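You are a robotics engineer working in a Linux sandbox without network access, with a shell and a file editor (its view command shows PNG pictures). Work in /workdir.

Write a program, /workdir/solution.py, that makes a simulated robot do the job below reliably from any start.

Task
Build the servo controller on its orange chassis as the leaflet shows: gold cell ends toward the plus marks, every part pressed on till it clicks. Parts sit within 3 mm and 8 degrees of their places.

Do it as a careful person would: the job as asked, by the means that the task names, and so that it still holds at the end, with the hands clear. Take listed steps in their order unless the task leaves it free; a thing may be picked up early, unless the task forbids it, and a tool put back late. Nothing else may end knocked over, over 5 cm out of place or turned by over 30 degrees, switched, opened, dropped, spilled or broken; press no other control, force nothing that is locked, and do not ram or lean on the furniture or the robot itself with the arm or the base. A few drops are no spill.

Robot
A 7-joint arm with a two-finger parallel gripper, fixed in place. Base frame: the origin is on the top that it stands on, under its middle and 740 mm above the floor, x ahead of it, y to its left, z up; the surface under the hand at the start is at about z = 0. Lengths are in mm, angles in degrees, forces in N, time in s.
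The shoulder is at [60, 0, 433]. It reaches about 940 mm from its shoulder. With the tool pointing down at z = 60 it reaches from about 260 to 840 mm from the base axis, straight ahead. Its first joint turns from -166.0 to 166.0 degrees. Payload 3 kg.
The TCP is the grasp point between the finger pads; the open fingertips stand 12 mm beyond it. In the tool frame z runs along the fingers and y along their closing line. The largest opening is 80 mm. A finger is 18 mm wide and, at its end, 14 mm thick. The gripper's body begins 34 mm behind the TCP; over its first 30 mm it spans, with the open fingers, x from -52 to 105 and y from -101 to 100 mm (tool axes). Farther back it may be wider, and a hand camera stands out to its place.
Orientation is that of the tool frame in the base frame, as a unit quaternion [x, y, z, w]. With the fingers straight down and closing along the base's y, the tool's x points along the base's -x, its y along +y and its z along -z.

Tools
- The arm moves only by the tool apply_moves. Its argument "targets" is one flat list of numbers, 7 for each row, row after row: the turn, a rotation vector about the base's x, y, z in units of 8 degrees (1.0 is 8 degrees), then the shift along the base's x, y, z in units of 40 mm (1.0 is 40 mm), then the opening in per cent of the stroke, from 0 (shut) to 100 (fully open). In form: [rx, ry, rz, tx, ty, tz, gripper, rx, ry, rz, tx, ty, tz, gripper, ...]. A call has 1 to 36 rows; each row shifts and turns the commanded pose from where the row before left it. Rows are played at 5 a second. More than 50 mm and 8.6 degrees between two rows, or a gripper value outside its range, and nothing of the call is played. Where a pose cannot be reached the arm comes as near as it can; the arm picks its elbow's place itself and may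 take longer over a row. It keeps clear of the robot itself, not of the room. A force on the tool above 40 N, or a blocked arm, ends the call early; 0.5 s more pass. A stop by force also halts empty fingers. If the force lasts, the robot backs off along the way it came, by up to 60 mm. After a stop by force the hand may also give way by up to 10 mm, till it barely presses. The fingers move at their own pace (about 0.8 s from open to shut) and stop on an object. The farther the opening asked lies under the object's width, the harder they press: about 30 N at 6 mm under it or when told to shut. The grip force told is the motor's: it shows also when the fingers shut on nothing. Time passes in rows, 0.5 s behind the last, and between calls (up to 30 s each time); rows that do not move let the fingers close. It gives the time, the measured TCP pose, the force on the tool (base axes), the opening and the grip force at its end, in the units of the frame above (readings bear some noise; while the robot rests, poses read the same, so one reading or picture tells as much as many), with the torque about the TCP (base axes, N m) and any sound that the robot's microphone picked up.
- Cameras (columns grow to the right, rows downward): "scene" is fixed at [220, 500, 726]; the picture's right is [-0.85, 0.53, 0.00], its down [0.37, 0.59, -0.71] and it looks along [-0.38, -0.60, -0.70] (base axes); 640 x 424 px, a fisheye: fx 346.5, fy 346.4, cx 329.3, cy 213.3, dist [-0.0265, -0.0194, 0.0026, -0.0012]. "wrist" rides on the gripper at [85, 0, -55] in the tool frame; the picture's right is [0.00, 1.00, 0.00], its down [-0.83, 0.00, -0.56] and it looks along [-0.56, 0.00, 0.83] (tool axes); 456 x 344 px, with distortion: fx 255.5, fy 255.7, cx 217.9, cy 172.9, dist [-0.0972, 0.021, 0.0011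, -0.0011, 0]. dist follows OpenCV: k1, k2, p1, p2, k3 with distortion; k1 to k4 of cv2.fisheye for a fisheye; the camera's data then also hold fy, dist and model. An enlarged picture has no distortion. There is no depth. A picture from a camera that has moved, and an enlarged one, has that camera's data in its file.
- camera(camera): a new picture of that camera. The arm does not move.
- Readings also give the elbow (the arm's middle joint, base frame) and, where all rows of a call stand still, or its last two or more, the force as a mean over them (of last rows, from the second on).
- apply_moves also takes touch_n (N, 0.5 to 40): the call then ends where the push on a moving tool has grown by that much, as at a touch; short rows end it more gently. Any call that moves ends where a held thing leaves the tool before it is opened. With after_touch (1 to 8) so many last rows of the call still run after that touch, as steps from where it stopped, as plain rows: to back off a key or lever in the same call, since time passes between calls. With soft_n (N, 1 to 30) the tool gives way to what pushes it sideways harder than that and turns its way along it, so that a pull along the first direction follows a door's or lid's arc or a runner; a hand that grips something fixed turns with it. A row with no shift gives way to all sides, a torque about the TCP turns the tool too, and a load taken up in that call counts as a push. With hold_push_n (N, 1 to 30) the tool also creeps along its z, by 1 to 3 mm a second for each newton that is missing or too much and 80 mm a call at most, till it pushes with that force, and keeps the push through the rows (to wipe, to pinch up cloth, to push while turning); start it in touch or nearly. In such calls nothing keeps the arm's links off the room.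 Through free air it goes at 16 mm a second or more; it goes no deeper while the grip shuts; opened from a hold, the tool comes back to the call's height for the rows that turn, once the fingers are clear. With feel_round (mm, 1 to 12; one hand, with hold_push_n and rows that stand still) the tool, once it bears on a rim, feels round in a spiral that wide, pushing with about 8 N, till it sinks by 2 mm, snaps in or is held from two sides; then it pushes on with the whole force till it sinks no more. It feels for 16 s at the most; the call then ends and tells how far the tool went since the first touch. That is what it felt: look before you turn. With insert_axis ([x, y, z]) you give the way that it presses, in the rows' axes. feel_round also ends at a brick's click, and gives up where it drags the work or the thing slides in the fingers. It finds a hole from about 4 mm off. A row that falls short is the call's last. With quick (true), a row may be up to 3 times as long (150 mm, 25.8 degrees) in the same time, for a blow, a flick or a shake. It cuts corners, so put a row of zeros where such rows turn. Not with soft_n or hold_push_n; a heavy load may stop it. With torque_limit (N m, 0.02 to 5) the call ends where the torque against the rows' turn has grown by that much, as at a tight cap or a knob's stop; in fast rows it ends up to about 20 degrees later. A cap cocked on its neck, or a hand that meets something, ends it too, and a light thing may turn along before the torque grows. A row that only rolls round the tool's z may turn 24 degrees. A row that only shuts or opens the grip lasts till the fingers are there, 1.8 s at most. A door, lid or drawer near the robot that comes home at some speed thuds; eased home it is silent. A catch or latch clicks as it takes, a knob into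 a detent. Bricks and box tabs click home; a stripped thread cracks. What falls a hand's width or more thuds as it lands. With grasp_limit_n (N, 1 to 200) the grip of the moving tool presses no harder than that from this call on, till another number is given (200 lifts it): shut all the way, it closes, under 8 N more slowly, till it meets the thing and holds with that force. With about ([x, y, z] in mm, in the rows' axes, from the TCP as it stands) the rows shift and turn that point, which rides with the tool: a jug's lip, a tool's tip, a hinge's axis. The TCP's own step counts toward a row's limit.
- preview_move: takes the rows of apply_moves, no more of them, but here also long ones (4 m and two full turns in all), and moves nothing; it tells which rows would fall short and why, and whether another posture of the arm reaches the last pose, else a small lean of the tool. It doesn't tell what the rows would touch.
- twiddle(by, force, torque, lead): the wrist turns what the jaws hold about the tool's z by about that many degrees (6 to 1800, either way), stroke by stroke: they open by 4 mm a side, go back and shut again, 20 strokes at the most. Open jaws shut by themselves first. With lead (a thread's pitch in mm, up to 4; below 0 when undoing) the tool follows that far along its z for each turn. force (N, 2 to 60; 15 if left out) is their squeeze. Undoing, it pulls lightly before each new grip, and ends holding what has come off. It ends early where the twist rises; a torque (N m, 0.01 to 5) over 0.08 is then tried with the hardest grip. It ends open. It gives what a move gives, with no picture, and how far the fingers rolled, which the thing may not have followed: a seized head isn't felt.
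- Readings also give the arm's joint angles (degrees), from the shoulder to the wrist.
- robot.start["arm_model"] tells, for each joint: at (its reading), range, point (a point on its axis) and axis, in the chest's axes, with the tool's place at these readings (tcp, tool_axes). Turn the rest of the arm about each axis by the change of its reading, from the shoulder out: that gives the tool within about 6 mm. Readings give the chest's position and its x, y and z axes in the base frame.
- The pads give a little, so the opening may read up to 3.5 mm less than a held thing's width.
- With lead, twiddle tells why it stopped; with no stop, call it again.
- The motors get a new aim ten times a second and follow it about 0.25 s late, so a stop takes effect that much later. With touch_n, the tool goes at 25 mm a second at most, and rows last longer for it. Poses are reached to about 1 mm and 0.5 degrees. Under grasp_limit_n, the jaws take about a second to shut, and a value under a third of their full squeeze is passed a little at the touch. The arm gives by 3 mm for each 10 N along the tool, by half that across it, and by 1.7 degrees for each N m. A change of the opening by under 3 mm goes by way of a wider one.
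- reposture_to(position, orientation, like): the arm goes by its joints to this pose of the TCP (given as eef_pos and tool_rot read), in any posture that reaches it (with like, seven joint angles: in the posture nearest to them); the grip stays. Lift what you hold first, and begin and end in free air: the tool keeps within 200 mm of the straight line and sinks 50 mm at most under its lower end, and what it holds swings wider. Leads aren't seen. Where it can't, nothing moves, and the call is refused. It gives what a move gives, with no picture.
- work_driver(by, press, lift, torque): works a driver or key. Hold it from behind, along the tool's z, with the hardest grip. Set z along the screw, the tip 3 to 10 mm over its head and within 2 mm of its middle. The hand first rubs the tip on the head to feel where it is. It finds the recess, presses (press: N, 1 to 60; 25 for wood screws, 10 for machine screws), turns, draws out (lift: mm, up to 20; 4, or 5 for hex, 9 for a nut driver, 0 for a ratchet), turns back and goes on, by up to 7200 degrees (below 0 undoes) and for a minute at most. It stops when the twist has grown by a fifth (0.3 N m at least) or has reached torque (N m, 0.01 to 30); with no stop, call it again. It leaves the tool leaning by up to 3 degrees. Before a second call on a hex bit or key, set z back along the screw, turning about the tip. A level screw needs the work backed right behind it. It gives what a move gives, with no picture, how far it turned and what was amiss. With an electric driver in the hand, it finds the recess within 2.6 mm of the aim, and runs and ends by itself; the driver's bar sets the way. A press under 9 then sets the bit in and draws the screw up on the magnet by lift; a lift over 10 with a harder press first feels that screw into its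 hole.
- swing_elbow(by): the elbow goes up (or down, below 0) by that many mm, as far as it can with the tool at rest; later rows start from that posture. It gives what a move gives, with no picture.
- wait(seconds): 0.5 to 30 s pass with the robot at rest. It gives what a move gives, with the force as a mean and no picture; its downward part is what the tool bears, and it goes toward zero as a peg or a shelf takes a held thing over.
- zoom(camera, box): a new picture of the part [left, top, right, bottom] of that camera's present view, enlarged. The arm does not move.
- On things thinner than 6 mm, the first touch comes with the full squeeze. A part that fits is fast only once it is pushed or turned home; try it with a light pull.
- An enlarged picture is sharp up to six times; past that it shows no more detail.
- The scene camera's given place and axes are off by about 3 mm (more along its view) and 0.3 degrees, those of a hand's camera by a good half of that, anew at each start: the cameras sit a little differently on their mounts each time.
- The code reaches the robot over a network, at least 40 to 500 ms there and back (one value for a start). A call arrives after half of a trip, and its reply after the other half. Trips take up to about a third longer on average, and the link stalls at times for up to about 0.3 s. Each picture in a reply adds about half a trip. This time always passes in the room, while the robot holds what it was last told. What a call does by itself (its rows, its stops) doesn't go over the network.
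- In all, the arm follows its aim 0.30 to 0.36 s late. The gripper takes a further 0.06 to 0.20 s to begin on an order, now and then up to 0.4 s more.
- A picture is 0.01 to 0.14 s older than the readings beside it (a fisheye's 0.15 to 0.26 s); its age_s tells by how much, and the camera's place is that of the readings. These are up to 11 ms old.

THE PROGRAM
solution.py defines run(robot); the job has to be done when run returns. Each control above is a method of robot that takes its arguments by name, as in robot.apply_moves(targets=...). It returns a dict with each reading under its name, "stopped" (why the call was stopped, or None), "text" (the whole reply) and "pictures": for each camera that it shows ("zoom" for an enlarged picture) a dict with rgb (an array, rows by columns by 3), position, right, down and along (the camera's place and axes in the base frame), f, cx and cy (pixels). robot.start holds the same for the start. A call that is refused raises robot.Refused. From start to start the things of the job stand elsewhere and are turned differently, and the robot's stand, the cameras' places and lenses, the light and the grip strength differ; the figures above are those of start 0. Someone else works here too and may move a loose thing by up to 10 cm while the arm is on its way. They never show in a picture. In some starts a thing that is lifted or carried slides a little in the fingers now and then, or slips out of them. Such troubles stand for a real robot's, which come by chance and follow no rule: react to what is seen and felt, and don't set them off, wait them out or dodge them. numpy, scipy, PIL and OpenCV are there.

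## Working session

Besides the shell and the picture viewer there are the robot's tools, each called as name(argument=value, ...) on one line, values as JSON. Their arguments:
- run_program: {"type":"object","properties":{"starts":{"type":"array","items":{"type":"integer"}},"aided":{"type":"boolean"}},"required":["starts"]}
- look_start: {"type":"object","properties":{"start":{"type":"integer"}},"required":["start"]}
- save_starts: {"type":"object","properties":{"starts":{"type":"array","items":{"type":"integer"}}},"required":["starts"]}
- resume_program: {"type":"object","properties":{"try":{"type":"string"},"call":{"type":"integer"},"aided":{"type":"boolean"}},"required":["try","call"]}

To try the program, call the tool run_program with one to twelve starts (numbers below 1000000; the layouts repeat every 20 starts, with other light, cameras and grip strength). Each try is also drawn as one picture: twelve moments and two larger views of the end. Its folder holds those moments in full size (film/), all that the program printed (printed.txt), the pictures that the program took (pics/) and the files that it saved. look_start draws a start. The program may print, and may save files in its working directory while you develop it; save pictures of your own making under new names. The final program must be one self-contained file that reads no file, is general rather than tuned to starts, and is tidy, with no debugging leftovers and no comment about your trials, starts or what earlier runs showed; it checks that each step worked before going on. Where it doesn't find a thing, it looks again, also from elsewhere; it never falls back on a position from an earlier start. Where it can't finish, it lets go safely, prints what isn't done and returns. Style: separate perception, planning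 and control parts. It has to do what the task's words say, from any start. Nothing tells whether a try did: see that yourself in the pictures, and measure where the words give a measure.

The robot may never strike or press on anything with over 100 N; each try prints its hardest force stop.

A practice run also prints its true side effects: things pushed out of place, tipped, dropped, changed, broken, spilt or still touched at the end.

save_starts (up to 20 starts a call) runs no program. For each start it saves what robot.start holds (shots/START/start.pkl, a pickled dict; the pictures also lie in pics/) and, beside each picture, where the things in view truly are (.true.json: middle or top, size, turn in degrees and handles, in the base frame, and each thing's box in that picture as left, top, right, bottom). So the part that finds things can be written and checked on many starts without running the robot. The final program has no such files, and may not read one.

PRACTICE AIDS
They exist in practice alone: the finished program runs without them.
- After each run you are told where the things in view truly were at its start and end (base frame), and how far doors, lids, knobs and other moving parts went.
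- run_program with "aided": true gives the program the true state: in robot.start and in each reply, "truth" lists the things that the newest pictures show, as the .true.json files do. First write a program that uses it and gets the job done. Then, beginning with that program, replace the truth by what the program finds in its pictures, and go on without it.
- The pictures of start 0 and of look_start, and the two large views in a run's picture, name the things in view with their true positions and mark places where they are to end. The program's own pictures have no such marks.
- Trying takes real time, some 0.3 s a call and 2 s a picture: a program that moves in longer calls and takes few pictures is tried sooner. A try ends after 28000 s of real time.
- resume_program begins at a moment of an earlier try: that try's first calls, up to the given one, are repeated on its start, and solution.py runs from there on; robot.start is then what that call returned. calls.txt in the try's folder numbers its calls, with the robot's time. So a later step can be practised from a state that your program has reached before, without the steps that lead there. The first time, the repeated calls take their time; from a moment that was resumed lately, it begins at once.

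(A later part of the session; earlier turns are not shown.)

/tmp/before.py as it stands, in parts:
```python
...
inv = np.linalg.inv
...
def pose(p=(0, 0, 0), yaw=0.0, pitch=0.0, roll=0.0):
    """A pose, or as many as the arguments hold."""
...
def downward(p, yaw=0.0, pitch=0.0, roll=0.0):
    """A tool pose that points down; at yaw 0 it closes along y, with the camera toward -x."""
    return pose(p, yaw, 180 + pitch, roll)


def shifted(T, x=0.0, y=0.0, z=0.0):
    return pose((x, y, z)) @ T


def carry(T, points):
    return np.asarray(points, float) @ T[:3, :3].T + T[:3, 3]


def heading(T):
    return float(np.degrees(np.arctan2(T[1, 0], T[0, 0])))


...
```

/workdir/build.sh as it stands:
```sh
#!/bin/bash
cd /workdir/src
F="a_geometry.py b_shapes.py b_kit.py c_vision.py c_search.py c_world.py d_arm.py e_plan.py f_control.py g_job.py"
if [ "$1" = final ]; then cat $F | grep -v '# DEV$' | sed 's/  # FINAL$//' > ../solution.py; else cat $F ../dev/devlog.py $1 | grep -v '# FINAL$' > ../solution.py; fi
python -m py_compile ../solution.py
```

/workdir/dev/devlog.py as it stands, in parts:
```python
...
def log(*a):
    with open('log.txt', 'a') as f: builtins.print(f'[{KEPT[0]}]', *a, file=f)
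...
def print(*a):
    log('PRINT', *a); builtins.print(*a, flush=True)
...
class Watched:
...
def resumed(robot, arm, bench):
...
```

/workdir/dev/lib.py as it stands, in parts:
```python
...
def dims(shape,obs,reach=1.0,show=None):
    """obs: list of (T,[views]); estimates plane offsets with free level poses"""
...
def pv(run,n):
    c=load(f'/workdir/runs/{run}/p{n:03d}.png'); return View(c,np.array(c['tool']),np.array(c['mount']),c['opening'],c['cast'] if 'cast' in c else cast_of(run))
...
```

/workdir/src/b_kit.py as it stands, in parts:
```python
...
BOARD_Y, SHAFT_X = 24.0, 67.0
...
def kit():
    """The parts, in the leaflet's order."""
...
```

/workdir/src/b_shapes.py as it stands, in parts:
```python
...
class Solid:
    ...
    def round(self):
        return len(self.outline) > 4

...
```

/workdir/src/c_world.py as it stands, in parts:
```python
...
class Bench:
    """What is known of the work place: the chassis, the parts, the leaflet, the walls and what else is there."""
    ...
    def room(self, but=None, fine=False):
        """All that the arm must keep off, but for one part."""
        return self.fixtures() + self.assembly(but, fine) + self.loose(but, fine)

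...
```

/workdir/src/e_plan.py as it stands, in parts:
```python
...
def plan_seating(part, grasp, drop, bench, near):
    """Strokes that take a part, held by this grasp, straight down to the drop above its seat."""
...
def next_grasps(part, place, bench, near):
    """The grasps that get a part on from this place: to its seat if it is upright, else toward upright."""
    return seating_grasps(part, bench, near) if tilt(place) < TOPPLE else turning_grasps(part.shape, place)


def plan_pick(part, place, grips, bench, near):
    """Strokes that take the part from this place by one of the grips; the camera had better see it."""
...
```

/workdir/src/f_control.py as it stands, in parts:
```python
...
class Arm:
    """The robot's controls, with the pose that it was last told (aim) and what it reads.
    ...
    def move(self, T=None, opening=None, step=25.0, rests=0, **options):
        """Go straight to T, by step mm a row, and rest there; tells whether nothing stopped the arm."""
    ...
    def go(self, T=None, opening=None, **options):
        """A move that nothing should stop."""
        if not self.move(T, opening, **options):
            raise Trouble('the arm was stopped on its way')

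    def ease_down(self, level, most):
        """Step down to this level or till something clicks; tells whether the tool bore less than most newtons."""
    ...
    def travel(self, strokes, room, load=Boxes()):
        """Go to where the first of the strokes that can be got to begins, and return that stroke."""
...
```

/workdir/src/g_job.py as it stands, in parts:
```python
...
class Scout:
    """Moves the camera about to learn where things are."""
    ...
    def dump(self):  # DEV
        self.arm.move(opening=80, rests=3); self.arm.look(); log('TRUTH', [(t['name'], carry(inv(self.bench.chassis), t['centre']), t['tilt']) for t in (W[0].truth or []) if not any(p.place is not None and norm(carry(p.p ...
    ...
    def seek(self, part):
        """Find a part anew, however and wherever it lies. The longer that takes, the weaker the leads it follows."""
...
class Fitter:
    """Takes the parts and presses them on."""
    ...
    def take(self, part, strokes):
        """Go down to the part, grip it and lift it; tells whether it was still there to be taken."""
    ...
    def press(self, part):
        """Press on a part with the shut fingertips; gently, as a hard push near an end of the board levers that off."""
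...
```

resume_program(try="044_start84", call=163, aided=true)

```text
start 84: the program ran to its end; ended at 1262 s after 710 calls; force stops 0; side effects: none; picture: runs/053_start84/film.png
truly, at the start (base frame, mm): main board middle [399.0, 218.0, 26.0], turned 83.0 degrees; display module middle [267.0, 389.0, 9.0], turned 118.0 degrees; driver module middle [279.0, 262.0, 11.0], turned 41.0 degrees; relay middle [407.0, 107.0, 11.0], turned 21.0 degrees; fuse middle [249.0, 217.0, 10.0], turned 117.0 degrees; terminal block middle [408.0, -14.0, 10.0], turned -34.0 degrees; buzzer middle [140.0, 270.0, 9.0], turned 61.0 degrees; lithium cell middle [195.0, -284.0, 9.0], turned 91.0 degrees; lithium cell middle [452.0, -180.0, 9.0], turned -122.0 degrees; controller hood middle [344.0, -194.0, 29.0], turned -92.0 degrees; servo controller leaflet middle [597.0, 45.0, 133.0], turned -90.0 degrees; cell rest middle [195.0, -130.0, 7.0], turned -90.0 degrees
truly, at the end (base frame, mm): main board middle [294.0, 50.0, 49.0], turned -90.0 degrees; display module middle [267.0, 389.0, 9.0], turned 118.0 degrees; driver module middle [279.0, 262.0, 11.0], turned 41.0 degrees; relay middle [294.0, 53.0, 44.0], turned -90.0 degrees; fuse middle [249.0, 217.0, 10.0], turned 117.0 degrees; terminal block middle [294.0, 9.0, 43.0], turned -90.0 degrees; buzzer middle [140.0, 270.0, 9.0], turned 61.0 degrees; lithium cell middle [195.0, -284.0, 9.0], turned 91.0 degrees; lithium cell middle [452.0, -180.0, 9.0], turned -122.0 degrees; controller hood middle [270.0, 50.0, 52.0], turned -90.0 degrees; knob middle [294.0, -17.0, 74.0], turned 82.0 degrees; cell rest middle [195.0, -130.0, 7.0], turned -90.0 degrees; servo controller leaflet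 middle [597.0, 45.0, 133.0], turned -90.0 degrees
[49.0, 52.0, 74.0]
side (0, 1, 0) -0.1 -0.0 0.2 -0.1 -0.6 -0.7 -0.9 -0.8 -2.3 -1.0 pops 1
[50.0, 52.0, 75.0]
pull (0, 1, 0) 4 yaw -135 | 2.5 4.7 | up 0.3:0.2/3.6 0.6:-0.4/3.0 1.8:-0.9/3.0 3.0:-1.9/3.0 4.1:-1.7/2.9 | back 5.9:-2.1 7.7:-3.3 10.7:-0.1! 12.6:0.1! 14.8:0.1! 16.6:0.2!
shaft 3.2:-0.1 3.2:0.1 2.1:-0.1 1.3:1.3 0.9:2.2 clicks 1 pops 0
[49.0, 52.0, 9.0]
hood 0
refitted [49.0, 52.0, 74.0]
side (0, -1, 0) 0.0 -0.1 0.2 0.1 0.4 -0.1 0.0 -0.2 -0.9 -0.2 -3.5 -3.5 -3.6 -1.4 pops 1
[50.0, 52.0, 75.0]
pull (1, 0, 0) 7 yaw -135 | 1.1 3.8 4.2 5.7 6.3 8.7 | up 0.2:-0.3/11.5 0.5:-2.7/10.0 2.2:-1.7/7.2! | back 4.2:0.1! 6.1:0.0! 8.1:0.0! 10.1:-0.1! 11.9:0.2! 14.8:-0.1!
shaft 3.6:-0.2 2.5:-0.1 2.0:1.3 2.0:0.9 1.2:1.5 1.0:2.9 clicks 1 pops 0
[49.0, 52.0, 9.0]
hood 0
refitted [49.0, 52.0, 74.0]
side (0, 1, 0) -0.0 -0.1 -0.1 -0.4 0.1 -0.5 -0.5 -0.0 -1.5 -0.9 -1.5 -1.6 -1.6 -1.9 -2.6 -4.3 -4.4 -5.7 pops 0
[50.0, 52.0, 75.0]
pull (-1, 0, 0) 7 yaw -135 | 2.9 5.1 9.3 | up 1.1:0.7/6.2 1.7:0.7/4.8 2.5:-0.3/4.3 3.6:-0.3/4.8 4.1:-0.9/2.6 | back 6.4:-1.0 7.4:-3.8 10.6:-0.2! 12.6:0.1! 14.4:0.0! 16.6:0.1!
shaft 2.7:0.1 2.1:0.7 2.1:0.7 1.4:0.8 1.3:3.3 1.3:3.4 1.2:6.5 0.9:9.5 clicks 1 pops 0
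[49.0, 52.0, 9.0]
hood 0
refitted [49.0, 52.0, 74.0]
side (0, -1, 0) -0.2 0.2 -0.2 0.1 -0.0 -0.1 0.0 -0.3 -0.5 -0.5 -1.2 pops 1
[50.0, 52.0, 75.0]
pull (0, -1, 0) 4 yaw -135 | 2.3 4.2 | up 1.0:-1.2/4.2 2.2:-1.8/2.6 2.9:-1.6/2.3 4.2:-1.4/2.4 4.8:-1.2/0.6 | back 6.7:-1.6 7.9:-3.5 10.7:0.1! 12.7:-0.2! 15.8:0.1! 17.8:0.2!
shaft 3.4:0.1 2.4:-0.0 2.0:0.4 1.3:1.5 1.0:2.7 clicks 1 pops 0
[49.0, 52.0, 9.0]
hood 0
refitted [49.0, 52.0, 74.0]
```

```bash
cd /workdir/runs; awk '/PRINT side/{k=1} k' 053_start84/log.txt | grep -E "call|in  |touch|press|PRINT (refit|hood|side)|shut" | grep -v "stopped in row" | cut -c1-170
```

```text
[108] PRINT side (0, 1, 0) -0.1 -0.0 0.2 -0.1 -0.6 -0.7 -0.9 -0.8 -2.3 -1.0 pops 1
[109]     call 405 pop None [-0.1 -0.2 -0.1]
[109]     call 426 snap None [0.2 0.1 2.2]
[110]   press hood [-0.1 -0.   0. ] [-0.1 -0.6  9.9] 0
[110] PRINT hood 0
[116]   shut 16.5 [ 0.1 -0.6  0.1] [ 0.   0.4 -0. ] [-0.  -0.1 -0. ] 0.82 T[ 0.9  0.1 -0.1] yaw 0.0 tilt 0 in tool [-1.6  0.  16.8] 179.8
[116]   in    [-0.2 -0.3 -6. ] [ 0.1 -0.6 -0. ]
[116]     call 484 snap None [-0.1 -0.2  0.1]
[116]   press knob [-0.5 -0.6  0.3] [-0.1 -0.2  0.1] 1
[117] PRINT refitted [49.0, 52.0, 74.0]
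[117]     call 503 pop None [1.4 0.4 0. ]
[117] PRINT side (0, -1, 0) 0.0 -0.1 0.2 0.1 0.4 -0.1 0.0 -0.2 -0.9 -0.2 -3.5 -3.5 -3.6 -1.4 pops 1
[118]     call 521 pop None [ 1.4  7.2 -1.7]
[118]     call 547 snap None [ 0.6 -0.3  2.9]
[119]   press hood [ 0.1 -0.6  0.2] [0.2 0.  6.9] 0
[119] PRINT hood 0
[125]   shut 16.5 [ 0.1 -0.1 -0.5] [-0.   0.7  0. ] [ 0. -0. -0.] 0.84 T[ 0.6 -0.2 -0.2] yaw -0.0 tilt 0 in tool [-1.4 -0.  16.3] 179.8
[125]   in    [ 0.1 -0.1 -6.9] [-0.7 -0.6 -0.6]
[125]     call 593 pop None [ 0.  -0.2 -0. ]
[125]     call 604 snap None [ 0.3 -0.3  3.6]
[125]   press knob [ 0.3 -0.3  0.3] [ 0.3 -0.3  3.6] 1
[125]   press hood [ 0.1 -0.1  0. ] [ 0.1 -0.3  6.9] 0
[125]   press knob [-0.1 -0.6  0.1] [ 0.4 -0.3  6.8] 0
[126] PRINT refitted [49.0, 52.0, 74.0]
[126] PRINT side (0, 1, 0) -0.0 -0.1 -0.1 -0.4 0.1 -0.5 -0.5 -0.0 -1.5 -0.9 -1.5 -1.6 -1.6 -1.9 -2.6 -4.3 -4.4 -5.7 pops 0
[127]     call 671 pop None [ 0.1  0.1 -0.2]
[127]     call 695 snap None [1.  1.9 9.5]
[128]   press hood [ 0.   0.1 -0.1] [-0.2 -0.4  6.9] 0
[128] PRINT hood 0
[134]   shut 16.8 [ 0.4 -0.2 -0. ] [-0.3  0.2  0. ] [-0.  0. -0.] 0.82 T[ 0.7 -0.3 -0.2] yaw 0.0 tilt 0 in tool [-1.   0.  16.6] 179.9
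[134]   in    [ 0.4 -0.  -6.8] [-0.  -0.5 -0.1]
[134]     call 751 snap None [ 0.3 -0.1  0.9]
[134]   press knob [-0.2 -0.7  0.3] [ 0.3 -0.1  0.9] 1
[135] PRINT refitted [49.0, 52.0, 74.0]
[135]     call 767 pop None [1.2 0.  0.1]
[135] PRINT side (0, -1, 0) -0.2 0.2 -0.2 0.1 -0.0 -0.1 0.0 -0.3 -0.5 -0.5 -1.2 pops 1
[136]     call 787 pop None [0.  0.1 0.1]
[136]     call 808 snap None [ 0.2 -0.3  2.7]
[137]   press hood [-0.1 -0.7  0. ] [-0.1 -0.6  9.7] 0
[137] PRINT hood 0
[143]   shut 16.5 [0.  0.6 0.2] [-0.   0.4  0. ] [ 0.  -0.1  0. ] 0.81 T[ 0.2 -0.1 -0.2] yaw 0.0 tilt 0 in tool [-0.2 -0.  17.1] 179.8
[143]   touch [ 1.  -0.2 -7.6] [-1.9 -0.1 -2.1]
[143]   in    [ 0.2 -0.2 -6.9] [-1.1 -1.1 -1.6]
[143]     call 871 snap None [ 0.1 -0.3  3.4]
[143]   press knob [0.5 0.4 0.4] [ 0.1 -0.3  3.4] 1
[144] PRINT refitted [49.0, 52.0, 74.0]
```

```bash
cd /workdir/dev; cat > exp2.py <<'EOF'

RESUME = ('044_start84', 163)
def run(robot):
    robot = Watched(robot)
    arm = Arm(robot)
    bench = Bench(arm.tool[:2, 3], (0, 0, 0))
    arm, bench = resumed(robot, arm, bench)
    P = {p.name: p for p in bench.parts}
    board, knob = P['main board'], P['knob']
    R = bench.chassis[:3, :3]
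    scout = Scout(arm, bench); fitter = Fitter(arm, bench, scout)
    fitter.press(board); arm.clicks = 0
    if knob.place is None: scout.seek(knob)
    picks = plan_pick(knob, knob.place, next_grasps(knob, knob.place, bench, arm.posture), bench, arm.posture)
    fitter.take(knob, picks)
    hold = fitter.hold
    centred = hold.grasp @ pose((0, carry(inv(hold.grasp), knob.tip)[1], 0))
    strokes = plan_seating(knob, centred, 7, bench, arm.posture)
    st = arm.travel(strokes, bench.room(), hold.load)
    goal0 = st.target @ centred
    rng = np.random.default_rng(SEED)
    tally = {}
    for n in range(N):
        light = n % 2
        turn = rng.choice([0, 45, -45, 90]) if n > 1 else 0
        goal = st.target @ pose(yaw=turn) @ centred
        off = rng.uniform(-0.6, 0.6, 3)
        arm.go(shifted(goal, off[0], off[1], 13), rests=2, grasp_limit_n=LIGHT_N if light else 200)
        arm.move(rests=3)
        arm.pops = arm.clicks = 0
        down = arm.ease_down(goal[2, 3] + 6.5 + off[2], 2.4)
        f, p1, w = arm.force @ R, arm.pops, arm.width
        p2 = p3 = 0
        if down and not p1:
            arm.move(opening=arm.width + 6, rests=2); p2 = arm.pops
            arm.go(shifted(goal, z=2), step=3, rests=2)
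            arm.move(opening=0, rests=3, grasp_limit_n=3); p3 = arm.pops - p2
        arm.go(shifted(arm.aim, z=goal[2, 3] + 14 - arm.aim[2, 3]), step=5, rests=2)
        log('CYCLE', n, 'light' if light else 'full', turn, off, 'down', down, f, w, 'pops', p1, p2, p3, arm.pops, 'clicks', arm.clicks, arm.width)
        t = tally.setdefault(light, [0, 0, 0, 0]); t[0] += 1; t[1] += p1; t[2] += down and not p1; t[3] += p2
        if arm.width < 12: print('lost'); break
        if arm.pops:
            arm.clicks = 0
            above = shifted(goal, *(R @ (8 - SHAFT_X, 22, 0))[:2], 14)
            spot = st.target @ centred
            above[:3, :3] = (bench.chassis @ pose(yaw=90 if abs(((heading(inv(bench.chassis) @ goal) - 90) + 180) % 360 - 180) < 90 else -90) @ downward((0, 0, 0), 0, 0) @ pose(yaw=-heading(downward((0, 0, 0), 0, 0))))[:3, :3] if False else above[:3, :3]
            arm.go(above); arm.move(shifted(above, z=-14 - 33 + 5), touch_n=2)
            arm.ease_down(arm.tool[2, 3] - 12, 7)
            log('MEND', arm.clicks, arm.force)
            arm.go(above)
        arm.move(rests=2, grasp_limit_n=200)
    print(tally)
SEED, N, LIGHT_N = 1, 60, 5
EOF
cd ..; ./build.sh ../dev/exp2.py
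```

```text
(no output)
```

resume_program(try="044_start84", call=163, aided=true)

```text
start 84: the program crashed; ended at 923 s after 447 calls; force stops 0; side effects: ctl knob is still touched; picture: runs/054_start84/film.png
truly, at the start (base frame, mm): main board middle [399.0, 218.0, 26.0], turned 83.0 degrees; display module middle [267.0, 389.0, 9.0], turned 118.0 degrees; driver module middle [279.0, 262.0, 11.0], turned 41.0 degrees; relay middle [407.0, 107.0, 11.0], turned 21.0 degrees; fuse middle [249.0, 217.0, 10.0], turned 117.0 degrees; terminal block middle [408.0, -14.0, 10.0], turned -34.0 degrees; buzzer middle [140.0, 270.0, 9.0], turned 61.0 degrees; lithium cell middle [195.0, -284.0, 9.0], turned 91.0 degrees; lithium cell middle [452.0, -180.0, 9.0], turned -122.0 degrees; controller hood middle [344.0, -194.0, 29.0], turned -92.0 degrees; servo controller leaflet middle [597.0, 45.0, 133.0], turned -90.0 degrees; cell rest middle [195.0, -130.0, 7.0], turned -90.0 degrees
truly, at the end (base frame, mm): main board middle [294.0, 50.0, 49.0], turned -90.0 degrees; display module middle [267.0, 389.0, 9.0], turned 118.0 degrees; driver module middle [279.0, 262.0, 11.0], turned 41.0 degrees; relay middle [407.0, 107.0, 11.0], turned 21.0 degrees; fuse middle [249.0, 217.0, 10.0], turned 117.0 degrees; terminal block middle [408.0, -14.0, 10.0], turned -34.0 degrees; buzzer middle [140.0, 270.0, 9.0], turned 61.0 degrees; lithium cell middle [195.0, -284.0, 9.0], turned 91.0 degrees; lithium cell middle [452.0, -180.0, 9.0], turned -122.0 degrees; controller hood middle [344.0, -194.0, 29.0], turned -92.0 degrees; knob middle [295.0, -17.0, 85.0], turned -172.0 degrees; cell rest middle [195.0, -130.0, 7.0], turned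 -90.0 degrees; servo controller leaflet middle [597.0, 45.0, 133.0], turned -90.0 degrees
Traceback (most recent call last):
  File "solution.py", line 2183, in run
    arm.go(shifted(goal, off[0], off[1], 13), rests=2, grasp_limit_n=LIGHT_N if light else 200)
    ~~~~~~^^^^^^^^^^^^^^^^^^^^^^^^^^^^^^^^^^^^^^^^^^^^^^^^^^^^^^^^^^^^^^^^^^^^^^^^^^^^^^^^^^^^^
  File "solution.py", line 1575, in go
    raise Trouble('the arm was stopped on its way')
<run_path>.Trouble: the arm was stopped on its way
```

```bash
cd /workdir/runs; grep -E "CYCLE|MEND" 054_start84/log.txt | cut -c7-150
```

```text
YCLE 0 full 0 [ 0.   0.5 -0.4] down True [ 0.6 -0.8  0.2] 16.8 pops 0 0 0 0 clicks 0 17.6
YCLE 1 light 0 [ 0.5 -0.2 -0.1] down True [-0.1 -0.3 -0. ] 17.7 pops 0 0 0 0 clicks 0 17.8
YCLE 2 full 45 [-0.1  0.1 -0.6] down True [-0.2  0.3  0. ] 16.7 pops 0 0 0 0 clicks 0 17.6
YCLE 3 light 90 [ 0.3  0.  -0.2] down True [ 0.6 -0.7 -0.2] 17.5 pops 0 0 0 0 clicks 0 17.9
YCLE 4 full 45 [-0.2 -0.1 -0.4] down True [0.1 0.  0.1] 16.7 pops 0 0 0 0 clicks 0 17.7
YCLE 5 light 90 [-0.1 -0.4 -0.3] down True [ 0.3 -0.2  0.1] 17.7 pops 0 0 1 1 clicks 0 17.6
END 1 [-0.1 -0.2  2.2]
YCLE 6 full 0 [-0.3 -0.   0.6] down True [ 0.5 -0.   0.2] 17.0 pops 0 0 0 0 clicks 0 17.7
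YCLE 7 light 90 [0.6 0.3 0. ] down False [ 0.1 -0.5  2.8] 17.5 pops 0 0 0 0 clicks 0 17.5
YCLE 8 full 90 [-0.4  0.6  0. ] down False [ 0.8 -1.7  2.6] 16.9 pops 0 0 0 0 clicks 0 16.9
YCLE 9 light 45 [-0.5  0.1  0.3] down True [-0.5 -0.4 -0.3] 17.7 pops 0 0 0 1 clicks 0 17.7
END 1 [-0.9 -1.4  3.9]
YCLE 10 full 45 [ 0.5 -0.6  0. ] down True [-0.4 -1.2  0.5] 16.9 pops 0 0 0 0 clicks 0 17.5
YCLE 11 light -45 [-0.  -0.5  0.2] down True [-0.   0.1  0. ] 17.9 pops 0 0 0 0 clicks 0 17.4
YCLE 12 full 90 [ 0.1 -0.3  0.4] down True [ 0.3 -0.2 -0.1] 17.3 pops 0 0 0 0 clicks 0 17.7
YCLE 13 light 90 [0.  0.  0.3] down True [ 1.8 -1.1  2.1] 17.4 pops 0 0 0 0 clicks 0 17.5
YCLE 14 full 0 [0.4 0.2 0.3] down True [2.2 0.6 1.3] 16.9 pops 0 0 0 0 clicks 0 17.7
YCLE 15 light 0 [-0.4  0.4 -0.4] down True [0.9 1.1 1.5] 17.4 pops 0 0 0 0 clicks 0 17.4
YCLE 16 full 45 [0.4 0.4 0.5] down True [ 0.1 -0.1 -0.2] 17.0 pops 0 0 0 0 clicks 0 17.3
YCLE 17 light 0 [-0.  -0.3 -0.6] down True [-0.2  1.4  1.6] 17.2 pops 0 0 1 1 clicks 0 17.3
END 1 [ 0.8 -0.8  2.4]
YCLE 18 full 90 [ 0.3  0.4 -0.3] down True [ 0.2 -1.   0.4] 16.9 pops 0 0 0 0 clicks 0 17.7
YCLE 19 light -45 [-0.3  0.2  0.4] down True [ 0.2  0.3 -0.3] 17.4 pops 0 0 0 0 clicks 0 17.5
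YCLE 20 full 90 [-0.4 -0.   0.5] down True [-0.   0.2 -0.2] 16.6 pops 0 0 0 0 clicks 0 17.4
YCLE 21 light 90 [-0.1  0.1 -0.6] down True [ 0.1 -0.4 -0.1] 17.6 pops 0 0 0 0 clicks 0 17.4
YCLE 22 full 45 [0.5 0.4 0.5] down True [ 0.1 -1.8  1.5] 16.7 pops 0 0 0 0 clicks 0 17.6
YCLE 23 light -45 [ 0.2 -0.3  0.3] down True [-0.3 -2.1  0.5] 17.6 pops 0 0 0 0 clicks 0 17.6
YCLE 24 full 90 [ 0.4 -0.5  0.4] down True [-0.4 -1.1  0.1] 16.7 pops 0 0 0 0 clicks 0 17.6
YCLE 25 light 0 [-0.4 -0.1 -0.2] down True [ 0.3 -0.2 -0.2] 17.4 pops 0 0 0 0 clicks 0 17.6
YCLE 26 full 0 [-0.4 -0.1 -0.6] down True [-0.3 -0.1 -0.1] 17.0 pops 0 0 0 0 clicks 0 17.6
YCLE 27 light -45 [-0.3 -0.1 -0.5] down True [ 0.1  0.2 -0.2] 17.6 pops 0 0 0 0 clicks 0 17.4
YCLE 28 full 45 [-0.1  0.3  0.2] down True [ 0.  -0.8 -0. ] 16.7 pops 0 0 0 0 clicks 0 17.6
YCLE 29 light -45 [-0.1  0.4  0.2] down True [-0.1 -0.2 -0. ] 17.2 pops 0 0 0 0 clicks 0 17.2
YCLE 30 full 0 [-0.2  0.1 -0.4] down True [-0.1 -0.1  0.1] 17.1 pops 0 0 0 0 clicks 0 17.5
```

```bash
cd /workdir/runs; grep short 054_start84/log.txt | tail -2; grep -n "def apart" -A4 ../src/a_geometry.py; grep -h " short" 04[2-5]*/log.txt | awk '{print}' | cut -c1-90 | head -40; python3 - <<'EOF'
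import glob,re,collections,numpy as np
D=collections.defaultdict(list); I=collections.defaultdict(list); Z=collections.defaultdict(list)
for f in sorted(glob.glob('04[2-5]_*/log.txt')):
    part=None
    for l in open(f):
        m=re.search(r'== (.*?)  cpu',l)
        if m: part=m[1]
        m=re.search(r'shut .* T\[(.*?)\] yaw \S+ tilt 0',l)
        if m: D[part].append([float(x) for x in m[1].split()])
        m=re.search(r'  in  +\[(.*?)\] \[(.*?)\]',l)
        if m: I[part].append([float(x) for x in (m[1]+' '+m[2]).split()])
        m=re.search(r'   z \[(.*?)\]',l)
        if m: Z[part].append(float(m[1].split()[2]))
for k in D:
    v=np.array(D[k]); v=v[abs(v).max(1)<3]; i=np.array(I[k])
    print(f'{k:16}',len(v),v.mean(0).round(2),v.std(0).round(2),'in',np.median(i,0).round(2),'Fx mean',i[:,3].mean().round(2),'z',np.median(Z[k]))
EOF
```

```text
[89]     short [-0.1 -0.  -4.2] [-0.   0.   0.1]
73:def apart(A, B):
74-    return norm(A[:3, 3] - B[:3, 3])
75-
76-
77-def unit(v):
[78]     short [-1.2  1.6  0. ] [1.  0.3 0.5]
[148]     short [-0.5  0.3  2.2] [0.4 0.  0.2]
[151]     short [-0.1 -0.5 -1. ] [ 0.2 -0.2 -0.3]
[112]     short [ 0.2 -0.3 -0.2] [-0.8 -0.3 -0.4]
[62]     short [ 0.4 -0.4 -0.1] [ 0.  -0.4 -0.2]
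[78]     short [ 0.  -0.5 -0.4] [-1.6  0.1  0.7]
[42]     short [-0.8  4.2 -0.5] [ 0.2  0.4 -0.3]
[42]     short [ 0.  -4.2  1.4] [0.  0.6 0.8]
[114]     short [1.8 2.3 3.3] [ 0.6 -0.2  0.7]
[155]     short [ 0.3 -0.7  0.8] [1.  1.9 8. ]
main board       41 [ 0.47 -0.11 -0.43] [0.53 0.29 0.25] in [-0.4   0.   -2.5  -0.7  -0.1   0.15] Fx mean -0.93 z 0.3
display module   40 [ 0.63 -0.04 -0.54] [0.52 0.43 0.31] in [-0.4  -0.05 -2.5  -0.45 -0.05 -0.1 ] Fx mean -0.81 z 0.35
driver module    36 [ 0.45  0.04 -0.5 ] [0.39 0.29 0.24] in [-0.2 -0.1 -2.5 -0.3 -0.1  0. ] Fx mean -0.53 z -0.2
relay            37 [ 1.   -0.01 -0.37] [0.61 0.33 0.36] in [-0.8  0.2 -2.5 -0.7 -0.3 -0.3] Fx mean -1.32 z 1.2
fuse             45 [ 0.85  0.02 -0.41] [0.45 0.28 0.31] in [-0.4  0.  -2.6 -0.9  0.  -0.3] Fx mean -1.41 z -0.2
terminal block   32 [ 1.14 -0.03 -0.28] [0.57 0.28 0.28] in [-0.9  0.1 -2.5 -0.9 -0.1 -0.3] Fx mean -1.22 z 0.5
buzzer           26 [0.97 0.05 0.09] [0.37 0.34 0.26] in [-0.5 -0.1 -4.8 -0.4  0.  -0.3] Fx mean -0.48 z -0.2
first cell       39 [-0.12 -0.01  0.09] [0.53 0.29 0.3 ] in [-0.1  -0.4  -6.6   0.05 -0.3  -0.1 ] Fx mean 0.23 z 0.1
second cell      39 [-0.1  -0.03  0.07] [0.43 0.35 0.25] in [-0.1 -0.3 -6.5 -0.1 -1.4 -0.2] Fx mean 0.04 z 0.0
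hood             35 [0.08 0.05 0.09] [0.47 0.31 0.23] in [-0.1   0.   -2.55 -0.05 -0.05  1.3 ] Fx mean 0.07 z 0.0
knob             30 [ 0.57  0.07 -0.52] [0.47 0.34 0.23] in [-0.4  -0.05 -6.4  -0.6   0.   -0.2 ] Fx mean -0.88 z 0.35
```

```bash
cd /workdir; cat dev/lib.py | head -60; grep -n "^def \|^class " src/c_vision.py src/c_search.py; sed -n '/^def edge_matches/,$p' src/c_vision.py | head -5; sed -n '95,212p' src/c_vision.py
```

```text
import glob, json, sys, time
for f in ('a_geometry','b_shapes','b_kit','c_vision','c_search','c_world','d_arm','e_plan'):
    try: exec(compile(open(f'/workdir/src/{f}.py').read(),f,'exec'))
    except FileNotFoundError: pass
from util import load, save
np.set_printoptions(precision=2,suppress=True,linewidth=170)
def mk(p,mount=np.eye(4),opening=80):
    c=load(p); v=View(c,mount)
    if 'dist' in c: v=View(c,mount,v.given@inv(TOOL_TO_CAMERA),opening)
    return v
def draw(v,shape,T,im=None,k=2,col=(0,255,255)):
    if im is None: im=cv2.resize(v.rgb,None,fx=k,fy=k,interpolation=cv2.INTER_CUBIC)
    for u in v.project(carry(T,shape.edges(v.eye(T))[:,:3])): cv2.circle(im,tuple(np.clip(((u+.5)*k-.5)*8,-1e5,1e5).round().astype(int).tolist()),8,col,-1,cv2.LINE_AA,3)
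    return im
def dims(shape,obs,reach=1.0,show=None):
    """obs: list of (T,[views]); estimates plane offsets with free level poses"""
    cols={};A=[];b=[];w=[]
    def col(k): return cols.setdefault(k,len(cols))
    for oi,(T,views) in enumerate(obs):
        for v in views:
            m=match_edges(v,shape,T,reach); r=m.misses(T); P=carry(T,m.rows[:,:3]); u0=v.project(P)
            G=np.stack([dot(v.project(P+e*.01)-u0,m.normals)/.01 for e in T[:3,:3].T],-1)
            for i,row in enumerate(m.rows):
                s=shape.solids[int(row[14])];e={}
                if row[12]: N=np.array([row[6:9]]);D=N.T
                else: N=np.array([row[6:9],row[9:12]]);D=np.linalg.pinv(N)
                for n,d in zip(N,D.T):
                    nl=s.frame[:3,:3].T@n; ax=abs(nl).argmax()
                    if s.round and abs(nl[2])<.5:
                        e[col((int(row[14]),'r'))]=G[i]@d
                        if not np.allclose(s.outline.mean(0),0): e[col((int(row[14]),'cx'))]=G[i]@d*nl[0];e[col((int(row[14]),'cy'))]=G[i]@d*nl[1]
                    else: e[col((int(row[14]),'xyz'[ax]+'-+'[int(nl[ax]>0)]))]=G[i]@d
                A.append(e);b.append(-r[i]);w.append(m.weights[i])
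    M=np.zeros((len(A),len(cols)))
    for i,e in enumerate(A):
        for k,x in e.items(): M[i,k]=x
    b=np.array(b);w=np.array(w);x=np.zeros(len(cols))
    for sp in (6,4,2,1.5,1,1):
        ww=w/(1+((M@x-b)/sp)**2)**2; H=(M.T*ww)@M; x=np.linalg.solve(H+np.eye(len(x))*2,(M.T*ww)@b)
    for i,s in enumerate(shape.solids):
        if show and i not in show: continue
        base={'x-':s.outline[:,0].min(),'x+':s.outline[:,0].max(),'y-':s.outline[:,1].min(),'y+':s.outline[:,1].max(),'z-':s.low,'z+':s.high,'r':np.ptp(s.outline[:,0])/2,'cx':s.outline[:,0].mean(),'cy':s.outline[:,1].mean()}
        print('  ',i,' '.join(f"{k}{base[k]:.1f}>{base[k]+x[cols[i,k]]*(-1 if k[-1]=='-' else 1):.2f}" for k in base if (i,k) in cols and H[cols[i,k],cols[i,k]]>15))
def classim(v):
    im=np.zeros(v.classes.shape+(3,),np.uint8)+np.uint8([255,0,255])
    for b,c in ((WOOD,(170,130,80)),(LIGHT,(230,230,230)),(DARK,(20,20,20)),(RED,(200,0,0)),(ORANGE,(255,120,0)),(PURPLE,(120,0,200)),(BLUE,(0,60,255)),(GREEN,(0,180,0)),(YELLOW,(255,255,0))): im[(v.classes&b)>0]=c
    return im
def mapim(B):
    im=cv2.resize(np.where(B.wood[...,None],np.uint8([200,170,120]),np.uint8([90,90,90])),None,fx=2,fy=2,interpolation=cv2.INTER_NEAREST)
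    for boxes,c in ((B.walls,(255,255,255)),(B.leaflet,(0,255,255)),(B.strangers,(255,0,0)),(B.assembly()+B.loose(),(0,0,255)),(OWN_BODY,(0,0,0))):
        for f,h in zip(boxes.frames,boxes.halves):
            P=carry(f,np.array(list(itertools.product((1,-1),repeat=3)))*h)
            u=((P[:,:2]-GRID[0,0,:2])/GRID_STEP*2+1).astype(np.int32)
            cv2.polylines(im,[cv2.convexHull(u)],True,c,1)
            if boxes is B.strangers: cv2.putText(im,f'{2*h[2]:.0f}',tuple(u.mean(0).astype(int).tolist()),0,.33,(255,255,0))
    return im
def log(*a): print(*a)
def pv(run,n):
    c=load(f'/workdir/runs/{run}/p{n:03d}.png'); return View(c,np.array(c['tool']),np.array(c['mount']),c['opening'],c['cast'] if 'cast' in c else cast_of(run))
def sheet(ims,cols=3,w=608,name='m.png'):
src/c_vision.py:14:def chroma(rgb):
src/c_vision.py:20:class WhiteBalance:
src/c_vision.py:38:def colour_classes(rgb, cast):
src/c_vision.py:56:class View:
src/c_vision.py:130:class EdgeMatch:
src/c_vision.py:142:def match_edges(view, shape, T, reach):
src/c_vision.py:165:def robust_solve(misses, weights, spread, stiffness):
src/c_vision.py:176:def moved_by(T, shape, moves, amounts, axes):
src/c_vision.py:183:def refine(shape, T, views, reaches, moves=LEVEL_MOVES, axes=np.eye(3)):
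src/c_vision.py:198:def calibrate(shape, T, views, mount):
src/c_search.py:13:def score_of(fit):
src/c_search.py:17:def blobs(view, shape, colour=None, but=Boxes()):
src/c_search.py:29:def on_wood(view, shape, spot):
src/c_search.py:36:def colour_match(view, shape, T, shifts=np.zeros((1, 3)), most=1000):
src/c_search.py:56:def outline(view, shape, T, gap):
src/c_search.py:67:def edge_match(view, shape, T):
src/c_search.py:75:def likeness(view, shape, T):
src/c_search.py:80:def best_shifts(view, shape, T, yaws, step, count):
src/c_search.py:92:def locate(view, shape, spot, rest=pose()):
src/c_search.py:110:def relocate(view, shape, T, moves=LEVEL_MOVES):
src/c_search.py:119:class Sighting:
src/c_search.py:130:class Search:
src/c_search.py:174:def newness(view, shape, spot):
src/c_search.py:182:def new_patches(view, shape):
src/c_search.py:190:def evidence(view, shape, T, shifts, most):
src/c_search.py:200:def fit_freely(views, shape, spot, seeds):
src/c_search.py:241:def plus_end(views, chassis, holder_x):
        xy = seen = (np.asarray(pixels, float) - self.centre) / self.focal
        for _ in range(8):
            xy = xy + seen - self.distort(xy)
        rays = np.concatenate([xy, np.ones_like(xy[..., :1])], -1) @ self.camera[:3, :3].T
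        return self.camera[:3, 3] + rays * (z - self.camera[2, 3]) / np.minimum(rays[..., 2:], -0.05)

    def pixels_per_mm(self, point):
        return self.focal[0] / max(carry(inv(self.camera), point)[2], 1.0)

    def shows(self, pixels, border=1):
        inside = ((pixels >= border) & (pixels <= np.array([self.width, self.height]) - 1 - border)).all(-1)
        return inside & self.lookup(self.clear, pixels)

    def tells(self, pixels):
        return self.shows(pixels) & ~self.lookup(self.muted, pixels)

    def unscreened(self, points):
        return ~self.screens.hide(points, self.camera[:3, 3], -0.7)

    def lookup(self, image, pixels):
        return image[np.clip(np.rint(pixels[..., 1]), 0, self.height - 1).astype(int),
                     np.clip(np.rint(pixels[..., 0]), 0, self.width - 1).astype(int)]

    def profiles(self, pixels, blur):
        """The picture's colours at these pixels, blurred, on a scale that suits dark and bright places alike."""
        if blur not in self.blurs:
            self.blurs[blur] = cv2.GaussianBlur(np.sqrt(self.rgb.astype(np.float32) + 8), (0, 0), blur)
        at = [pixels[..., 1], pixels[..., 0]]
        return np.stack([map_coordinates(self.blurs[blur][..., k], at, order=1, mode='nearest') for k in range(3)], -1)

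    def eye(self, T):
        return carry(inv(T), self.camera[:3, 3])


@dataclass
class EdgeMatch:
    """Edge samples of a shape, and the edges of one picture that were found across them."""
    view: View
    rows: np.ndarray
    targets: np.ndarray
    normals: np.ndarray
    weights: np.ndarray

    def misses(self, T, camera=None):
        return dot(self.view.project(carry(T, self.rows[:, :3]), camera) - self.targets, self.normals)


def match_edges(view, shape, T, reach):
    """Look across each visible edge, up to reach mm either way, for the picture's sharpest change."""
    scale = view.pixels_per_mm(carry(T, shape.middle))
    rows = shape.edges(view.eye(T), details=reach < 1.7 and scale > 1.2)
    rows = rows[view.shows(view.project(carry(T, rows[:, :3])), 3) & view.unscreened(carry(T, rows[:, :3]))]
    pixels = view.project(carry(T, rows[:, :3]))
    normals = unit(view.project(carry(T, rows[:, :3] + rows[:, 3:6])) - pixels) @ [[0, 1], [-1, 0]]
    span = max(reach * scale, 2.0)
    step = max(span / 14, 0.5)
    offsets = np.arange(-np.ceil(span / step) - 1, np.ceil(span / step) + 1.5) * step
    blur = 0.7 if step < 0.9 else 1.5 if step < 2 else 3.0
    colours = view.profiles(pixels[:, None] + offsets[:, None] * normals[:, None], blur)
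    change = norm(colours[:, 2:] - colours[:, :-2], axis=-1) / (2 * step) * max(blur, 1.0)
    peak = (change[:, 1:-1] >= change[:, 2:]) & (change[:, 1:-1] >= change[:, :-2])
    merit = peak * np.minimum(change[:, 1:-1], 0.7 + 0.3 * change[:, 1:-1]) * np.exp(-(offsets[2:-2] / span) ** 2)
    best, each = merit.argmax(1) + 1, np.arange(len(rows))
    before, at, after = (change[each, best + k] for k in (-1, 0, 1))
    between = np.clip(0.5 * (after - before) / np.maximum(2 * at - before - after, 1e-6), -1, 1)
    found = offsets[best + 1] + step * between
    weights = np.clip((at - 0.1) / 0.5, 0, 1) * (merit.max(1, initial=0) > 0)
    return EdgeMatch(view, rows, pixels + found[:, None] * normals, normals, weights)


def robust_solve(misses, weights, spread, stiffness):
    """The parameters that make misses(parameters) small, with outliers played down; stiffness holds them near 0."""
    x = np.zeros(len(stiffness))
    now = misses(x)
    slopes = np.stack([(misses(step) - now) / 0.01 for step in 0.01 * np.eye(len(x))], -1)
    for widen in (4, 2, 1.4, 1, 1, 1):
        w = weights / (1 + ((now + slopes @ x) / (spread * widen)) ** 2) ** 2
        x = -np.linalg.solve((slopes.T * w) @ slopes + np.diag(stiffness), (slopes.T * w) @ now)
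    return x


def moved_by(T, shape, moves, amounts, axes):
    """T after small moves about the shape's middle; moves 0 to 2 shift along these axes, 3 to 5 turn round them."""
    step, pivot = np.zeros(6), pose(carry(T, shape.middle))
    step[list(moves)], pivot[:3, :3] = amounts, axes
    return pivot @ twist(step) @ inv(pivot) @ T


def refine(shape, T, views, reaches, moves=LEVEL_MOVES, axes=np.eye(3)):
    """Move a shape until its edges lie on those of the pictures."""
    for reach in reaches:
        matches = [match_edges(view, shape, T, reach) for view in views]
        spreads = [max(0.3 * reach * view.pixels_per_mm(carry(T, shape.middle)), 0.7) for view in views]

        def misses(x):
            return np.concatenate([m.misses(moved_by(T, shape, moves, x, axes)) for m in matches])

        amounts = robust_solve(misses, np.concatenate([m.weights for m in matches]),
                               np.repeat(spreads, [len(m.rows) for m in matches]), np.full(len(moves), 0.5))
        T = moved_by(T, shape, moves, amounts, axes)
    return T


def calibrate(shape, T, views, mount):
    """The pose of a fixed shape and the camera's pose on the hand, from pictures taken from all round, near and far."""
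    for reach in (10, 8, 6, 5, 4, 3, 1.6, 1.2, 0.8, 0.6):
        matches = [match_edges(view, shape, T, reach) for view in views]
        moves = (0, 1, 2, 5)

        def misses(x):
            moved = moved_by(T, shape, moves, x[6:], np.eye(3))
            return np.concatenate([m.misses(moved, m.view.camera @ twist(x[:6])) for m in matches])

        x = robust_solve(misses, np.concatenate([m.weights for m in matches]), max(0.6 * reach, 0.6), np.full(10, 0.5))
        T, mount = moved_by(T, shape, moves, x[6:], np.eye(3)), mount @ twist(x[:6])
        for view in views:
            view.camera = view.tool @ mount
    return T, mount
```

```bash
cd /workdir/dev; export OMP_NUM_THREADS=1; export PYTHONPATH=.:$PYTHONPATH; cat > t55.py <<'EOF'
from lib import *
import re, collections, pickle
def dataset(pattern='/workdir/runs/04[2-5]_*/log.txt'):
    D = collections.defaultdict(list)
    for f in sorted(glob.glob(pattern)):
        part = None; run = f.split('/')[-2]
        for l in open(f):
            m = re.search(r'== (.*?)  cpu', l)
            if m: part = m[1]; first = True
            if 'Trouble' in l or 'in the way' in l: part = None
            m = re.search(r'\[(\d+)\]   shut .* T\[(.*?)\] yaw (\S+) tilt 0 in tool \[(.*?)\] (\S+)', l)
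            if m and part and first:
                first = False
                d = np.array(m[2].split(), float)
                if abs(d).max() < 3: D[part].append((run, int(m[1]), d, np.array(m[4].split(), float), float(m[5])))
    return D
def poses(v, d, at, yaw):
    p = carry(v.tool, at)
    best = min((pose(p, y) for y in np.arange(0, 360, 0.25)), key=lambda T: abs((heading(inv(v.tool) @ T) - yaw + 180) % 360 - 180))
    dd = v.tool[:3, :3] @ d
    return best, shifted(best, dd[0], dd[1])
if __name__ == '__main__':
    D = dataset(); K = {p.name: p for p in kit()}
    out = {}
    for name in sys.argv[1:] or ['main board', 'display module', 'driver module', 'relay', 'fuse', 'terminal block', 'buzzer', 'knob']:
        shape, obs = K[name].shape, []
        for run, n, d, at, yaw in D[name]:
            v = pv(run, n); est, true = poses(v, d, at, yaw)
            obs.append((run, n, est, true))
        out[name] = obs
        print(name, len(obs), 'est z', np.mean([o[2][2, 3] for o in obs]).round(2), np.std([o[2][2, 3] for o in obs]).round(2))
        dims(shape, [(true, [pv(run, n)]) for run, n, est, true in obs], 1.3, show=[0, 1, 2, 3, 4])
    pickle.dump(out, open('shut.pkl', 'wb'))
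EOF
python t55.py; sed -n 108,117p ../src/c_search.py
```

```text
main board 31 est z 0.1 0.23
   0 x--79.8>-79.90 x+79.8>79.91 y--27.8>-27.82 y+27.8>27.53 z-0.0>0.75 z+8.0>8.44
   1 x--79.4>-79.36 x+79.4>79.35 y--27.4>-27.39 y+27.4>27.11 z-8.0>8.26 z+9.0>9.24
   2 x-61.0>60.52 x+73.0>72.74 y--6.0>-6.27 y+6.0>6.10 z-9.0>8.86 z+18.0>18.55
   3 z-18.0>17.95 z+51.0>50.51 r3.0>3.13 cx67.0>66.63 cy0.0>-0.05
   4 x--49.5>-49.00 x+-47.5>-48.77 y--14.5>-14.37 y+14.5>13.87 z-9.0>8.66 z+14.0>14.81
display module 32 est z 0.08 0.24
   0 x--10.0>-9.88 x+10.0>10.08 y--12.0>-11.78 y+12.0>11.82 z-0.0>0.95
   1 x--13.0>-12.58 x+13.0>12.74 y--14.8>-14.78 y+14.8>14.74 z-6.0>6.08 z+7.6>7.96
   2 x--12.5>-12.34 x+12.5>12.62 y--13.9>-13.82 y+13.9>13.95 z-7.6>8.17 z+16.4>16.54
   3 x--11.0>-11.07 x+11.0>11.32 y--12.0>-12.20 y+12.0>12.19 z+16.7>17.32
driver module 31 est z 0.09 0.23
   0 x--7.5>-7.32 x+7.5>7.71 y--13.0>-12.78 y+13.0>12.98 z-0.0>0.97
   1 x--10.0>-9.98 x+10.0>9.59 y--15.9>-16.03 y+15.9>15.99 z-6.0>6.37 z+7.6>6.68
   2 x--5.0>-5.02 x+5.0>4.92 y-12.3>12.03 y+14.9>14.82 z-7.6>7.53 z+9.8>9.77
   3 x--5.0>-4.99 x+5.0>5.05 y--14.9>-14.28 y+-12.3>-11.73 z-7.6>6.72 z+9.8>9.25
   4 x--6.7>-6.30 x+6.7>6.09 y--11.0>-10.95 y+11.0>11.08 z-7.6>7.81 z+20.8>20.78
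relay 30 est z 0.09 0.24
   0 x--6.5>-6.59 x+6.5>6.43 y--8.5>-8.48 y+8.5>8.47 z-0.0>0.59
   1 x--7.5>-7.28 x+7.5>7.87 y--9.5>-9.23 y+9.5>9.78 z-6.0>6.35 z+21.0>21.66
fuse 29 est z 0.1 0.24
   0 x--3.8>-3.42 x+3.8>3.73 y--8.5>-8.48 y+8.5>8.36 z-0.0>0.59
   1 x--4.5>-4.45 x+4.5>4.42 y--9.9>-10.09 y+9.9>9.39 z-6.0>6.27 z+19.0>19.36
terminal block 26 est z 0.05 0.2
   0 x--5.3>-5.27 x+5.3>5.36 y--9.8>-9.75 y+9.8>9.91 z-0.0>0.65
   1 x--6.4>-6.06 x+6.4>6.21 y--10.9>-11.08 y+10.9>10.75 z-6.0>6.06 z+19.0>19.43
   2 z+19.4>19.84 r1.8>1.56 cx-0.0>-0.08 cy-7.5>-7.21
   3 z+19.4>19.60 r1.8>1.50 cx-0.0>0.07 cy-2.5>-2.59
   4 z+19.4>19.65 r1.8>1.49 cx-0.0>0.02 cy2.5>2.40
buzzer 25 est z 0.08 0.25
   0 z-0.0>0.66 r5.8>5.57
   1 z-6.0>6.36 z+17.8>18.31 r8.0>7.92
   2 z+18.1>18.78 r1.5>1.33
knob 29 est z 0.08 0.23
   0 z-0.0>-0.05 z+15.6>15.76 r8.9>8.70
   1 z+16.8>17.04 r6.6>6.66


def relocate(view, shape, T, moves=LEVEL_MOVES):
    """The likeness and the pose of a shape thought to be at T; it counts as moved only if that fits clearly better."""
    kept = refine(shape, T, [view], (1.5, 1.5, 1, 0.6), moves)
    score = likeness(view, shape, kept)
    other, moved = (0.0, None) if score > SURE else locate(view, shape, carry(T, shape.middle), T)
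    return (other, nearest_alike(shape, moved, T)) if other > max(score + 0.1, 0.5) else (score, kept)
```

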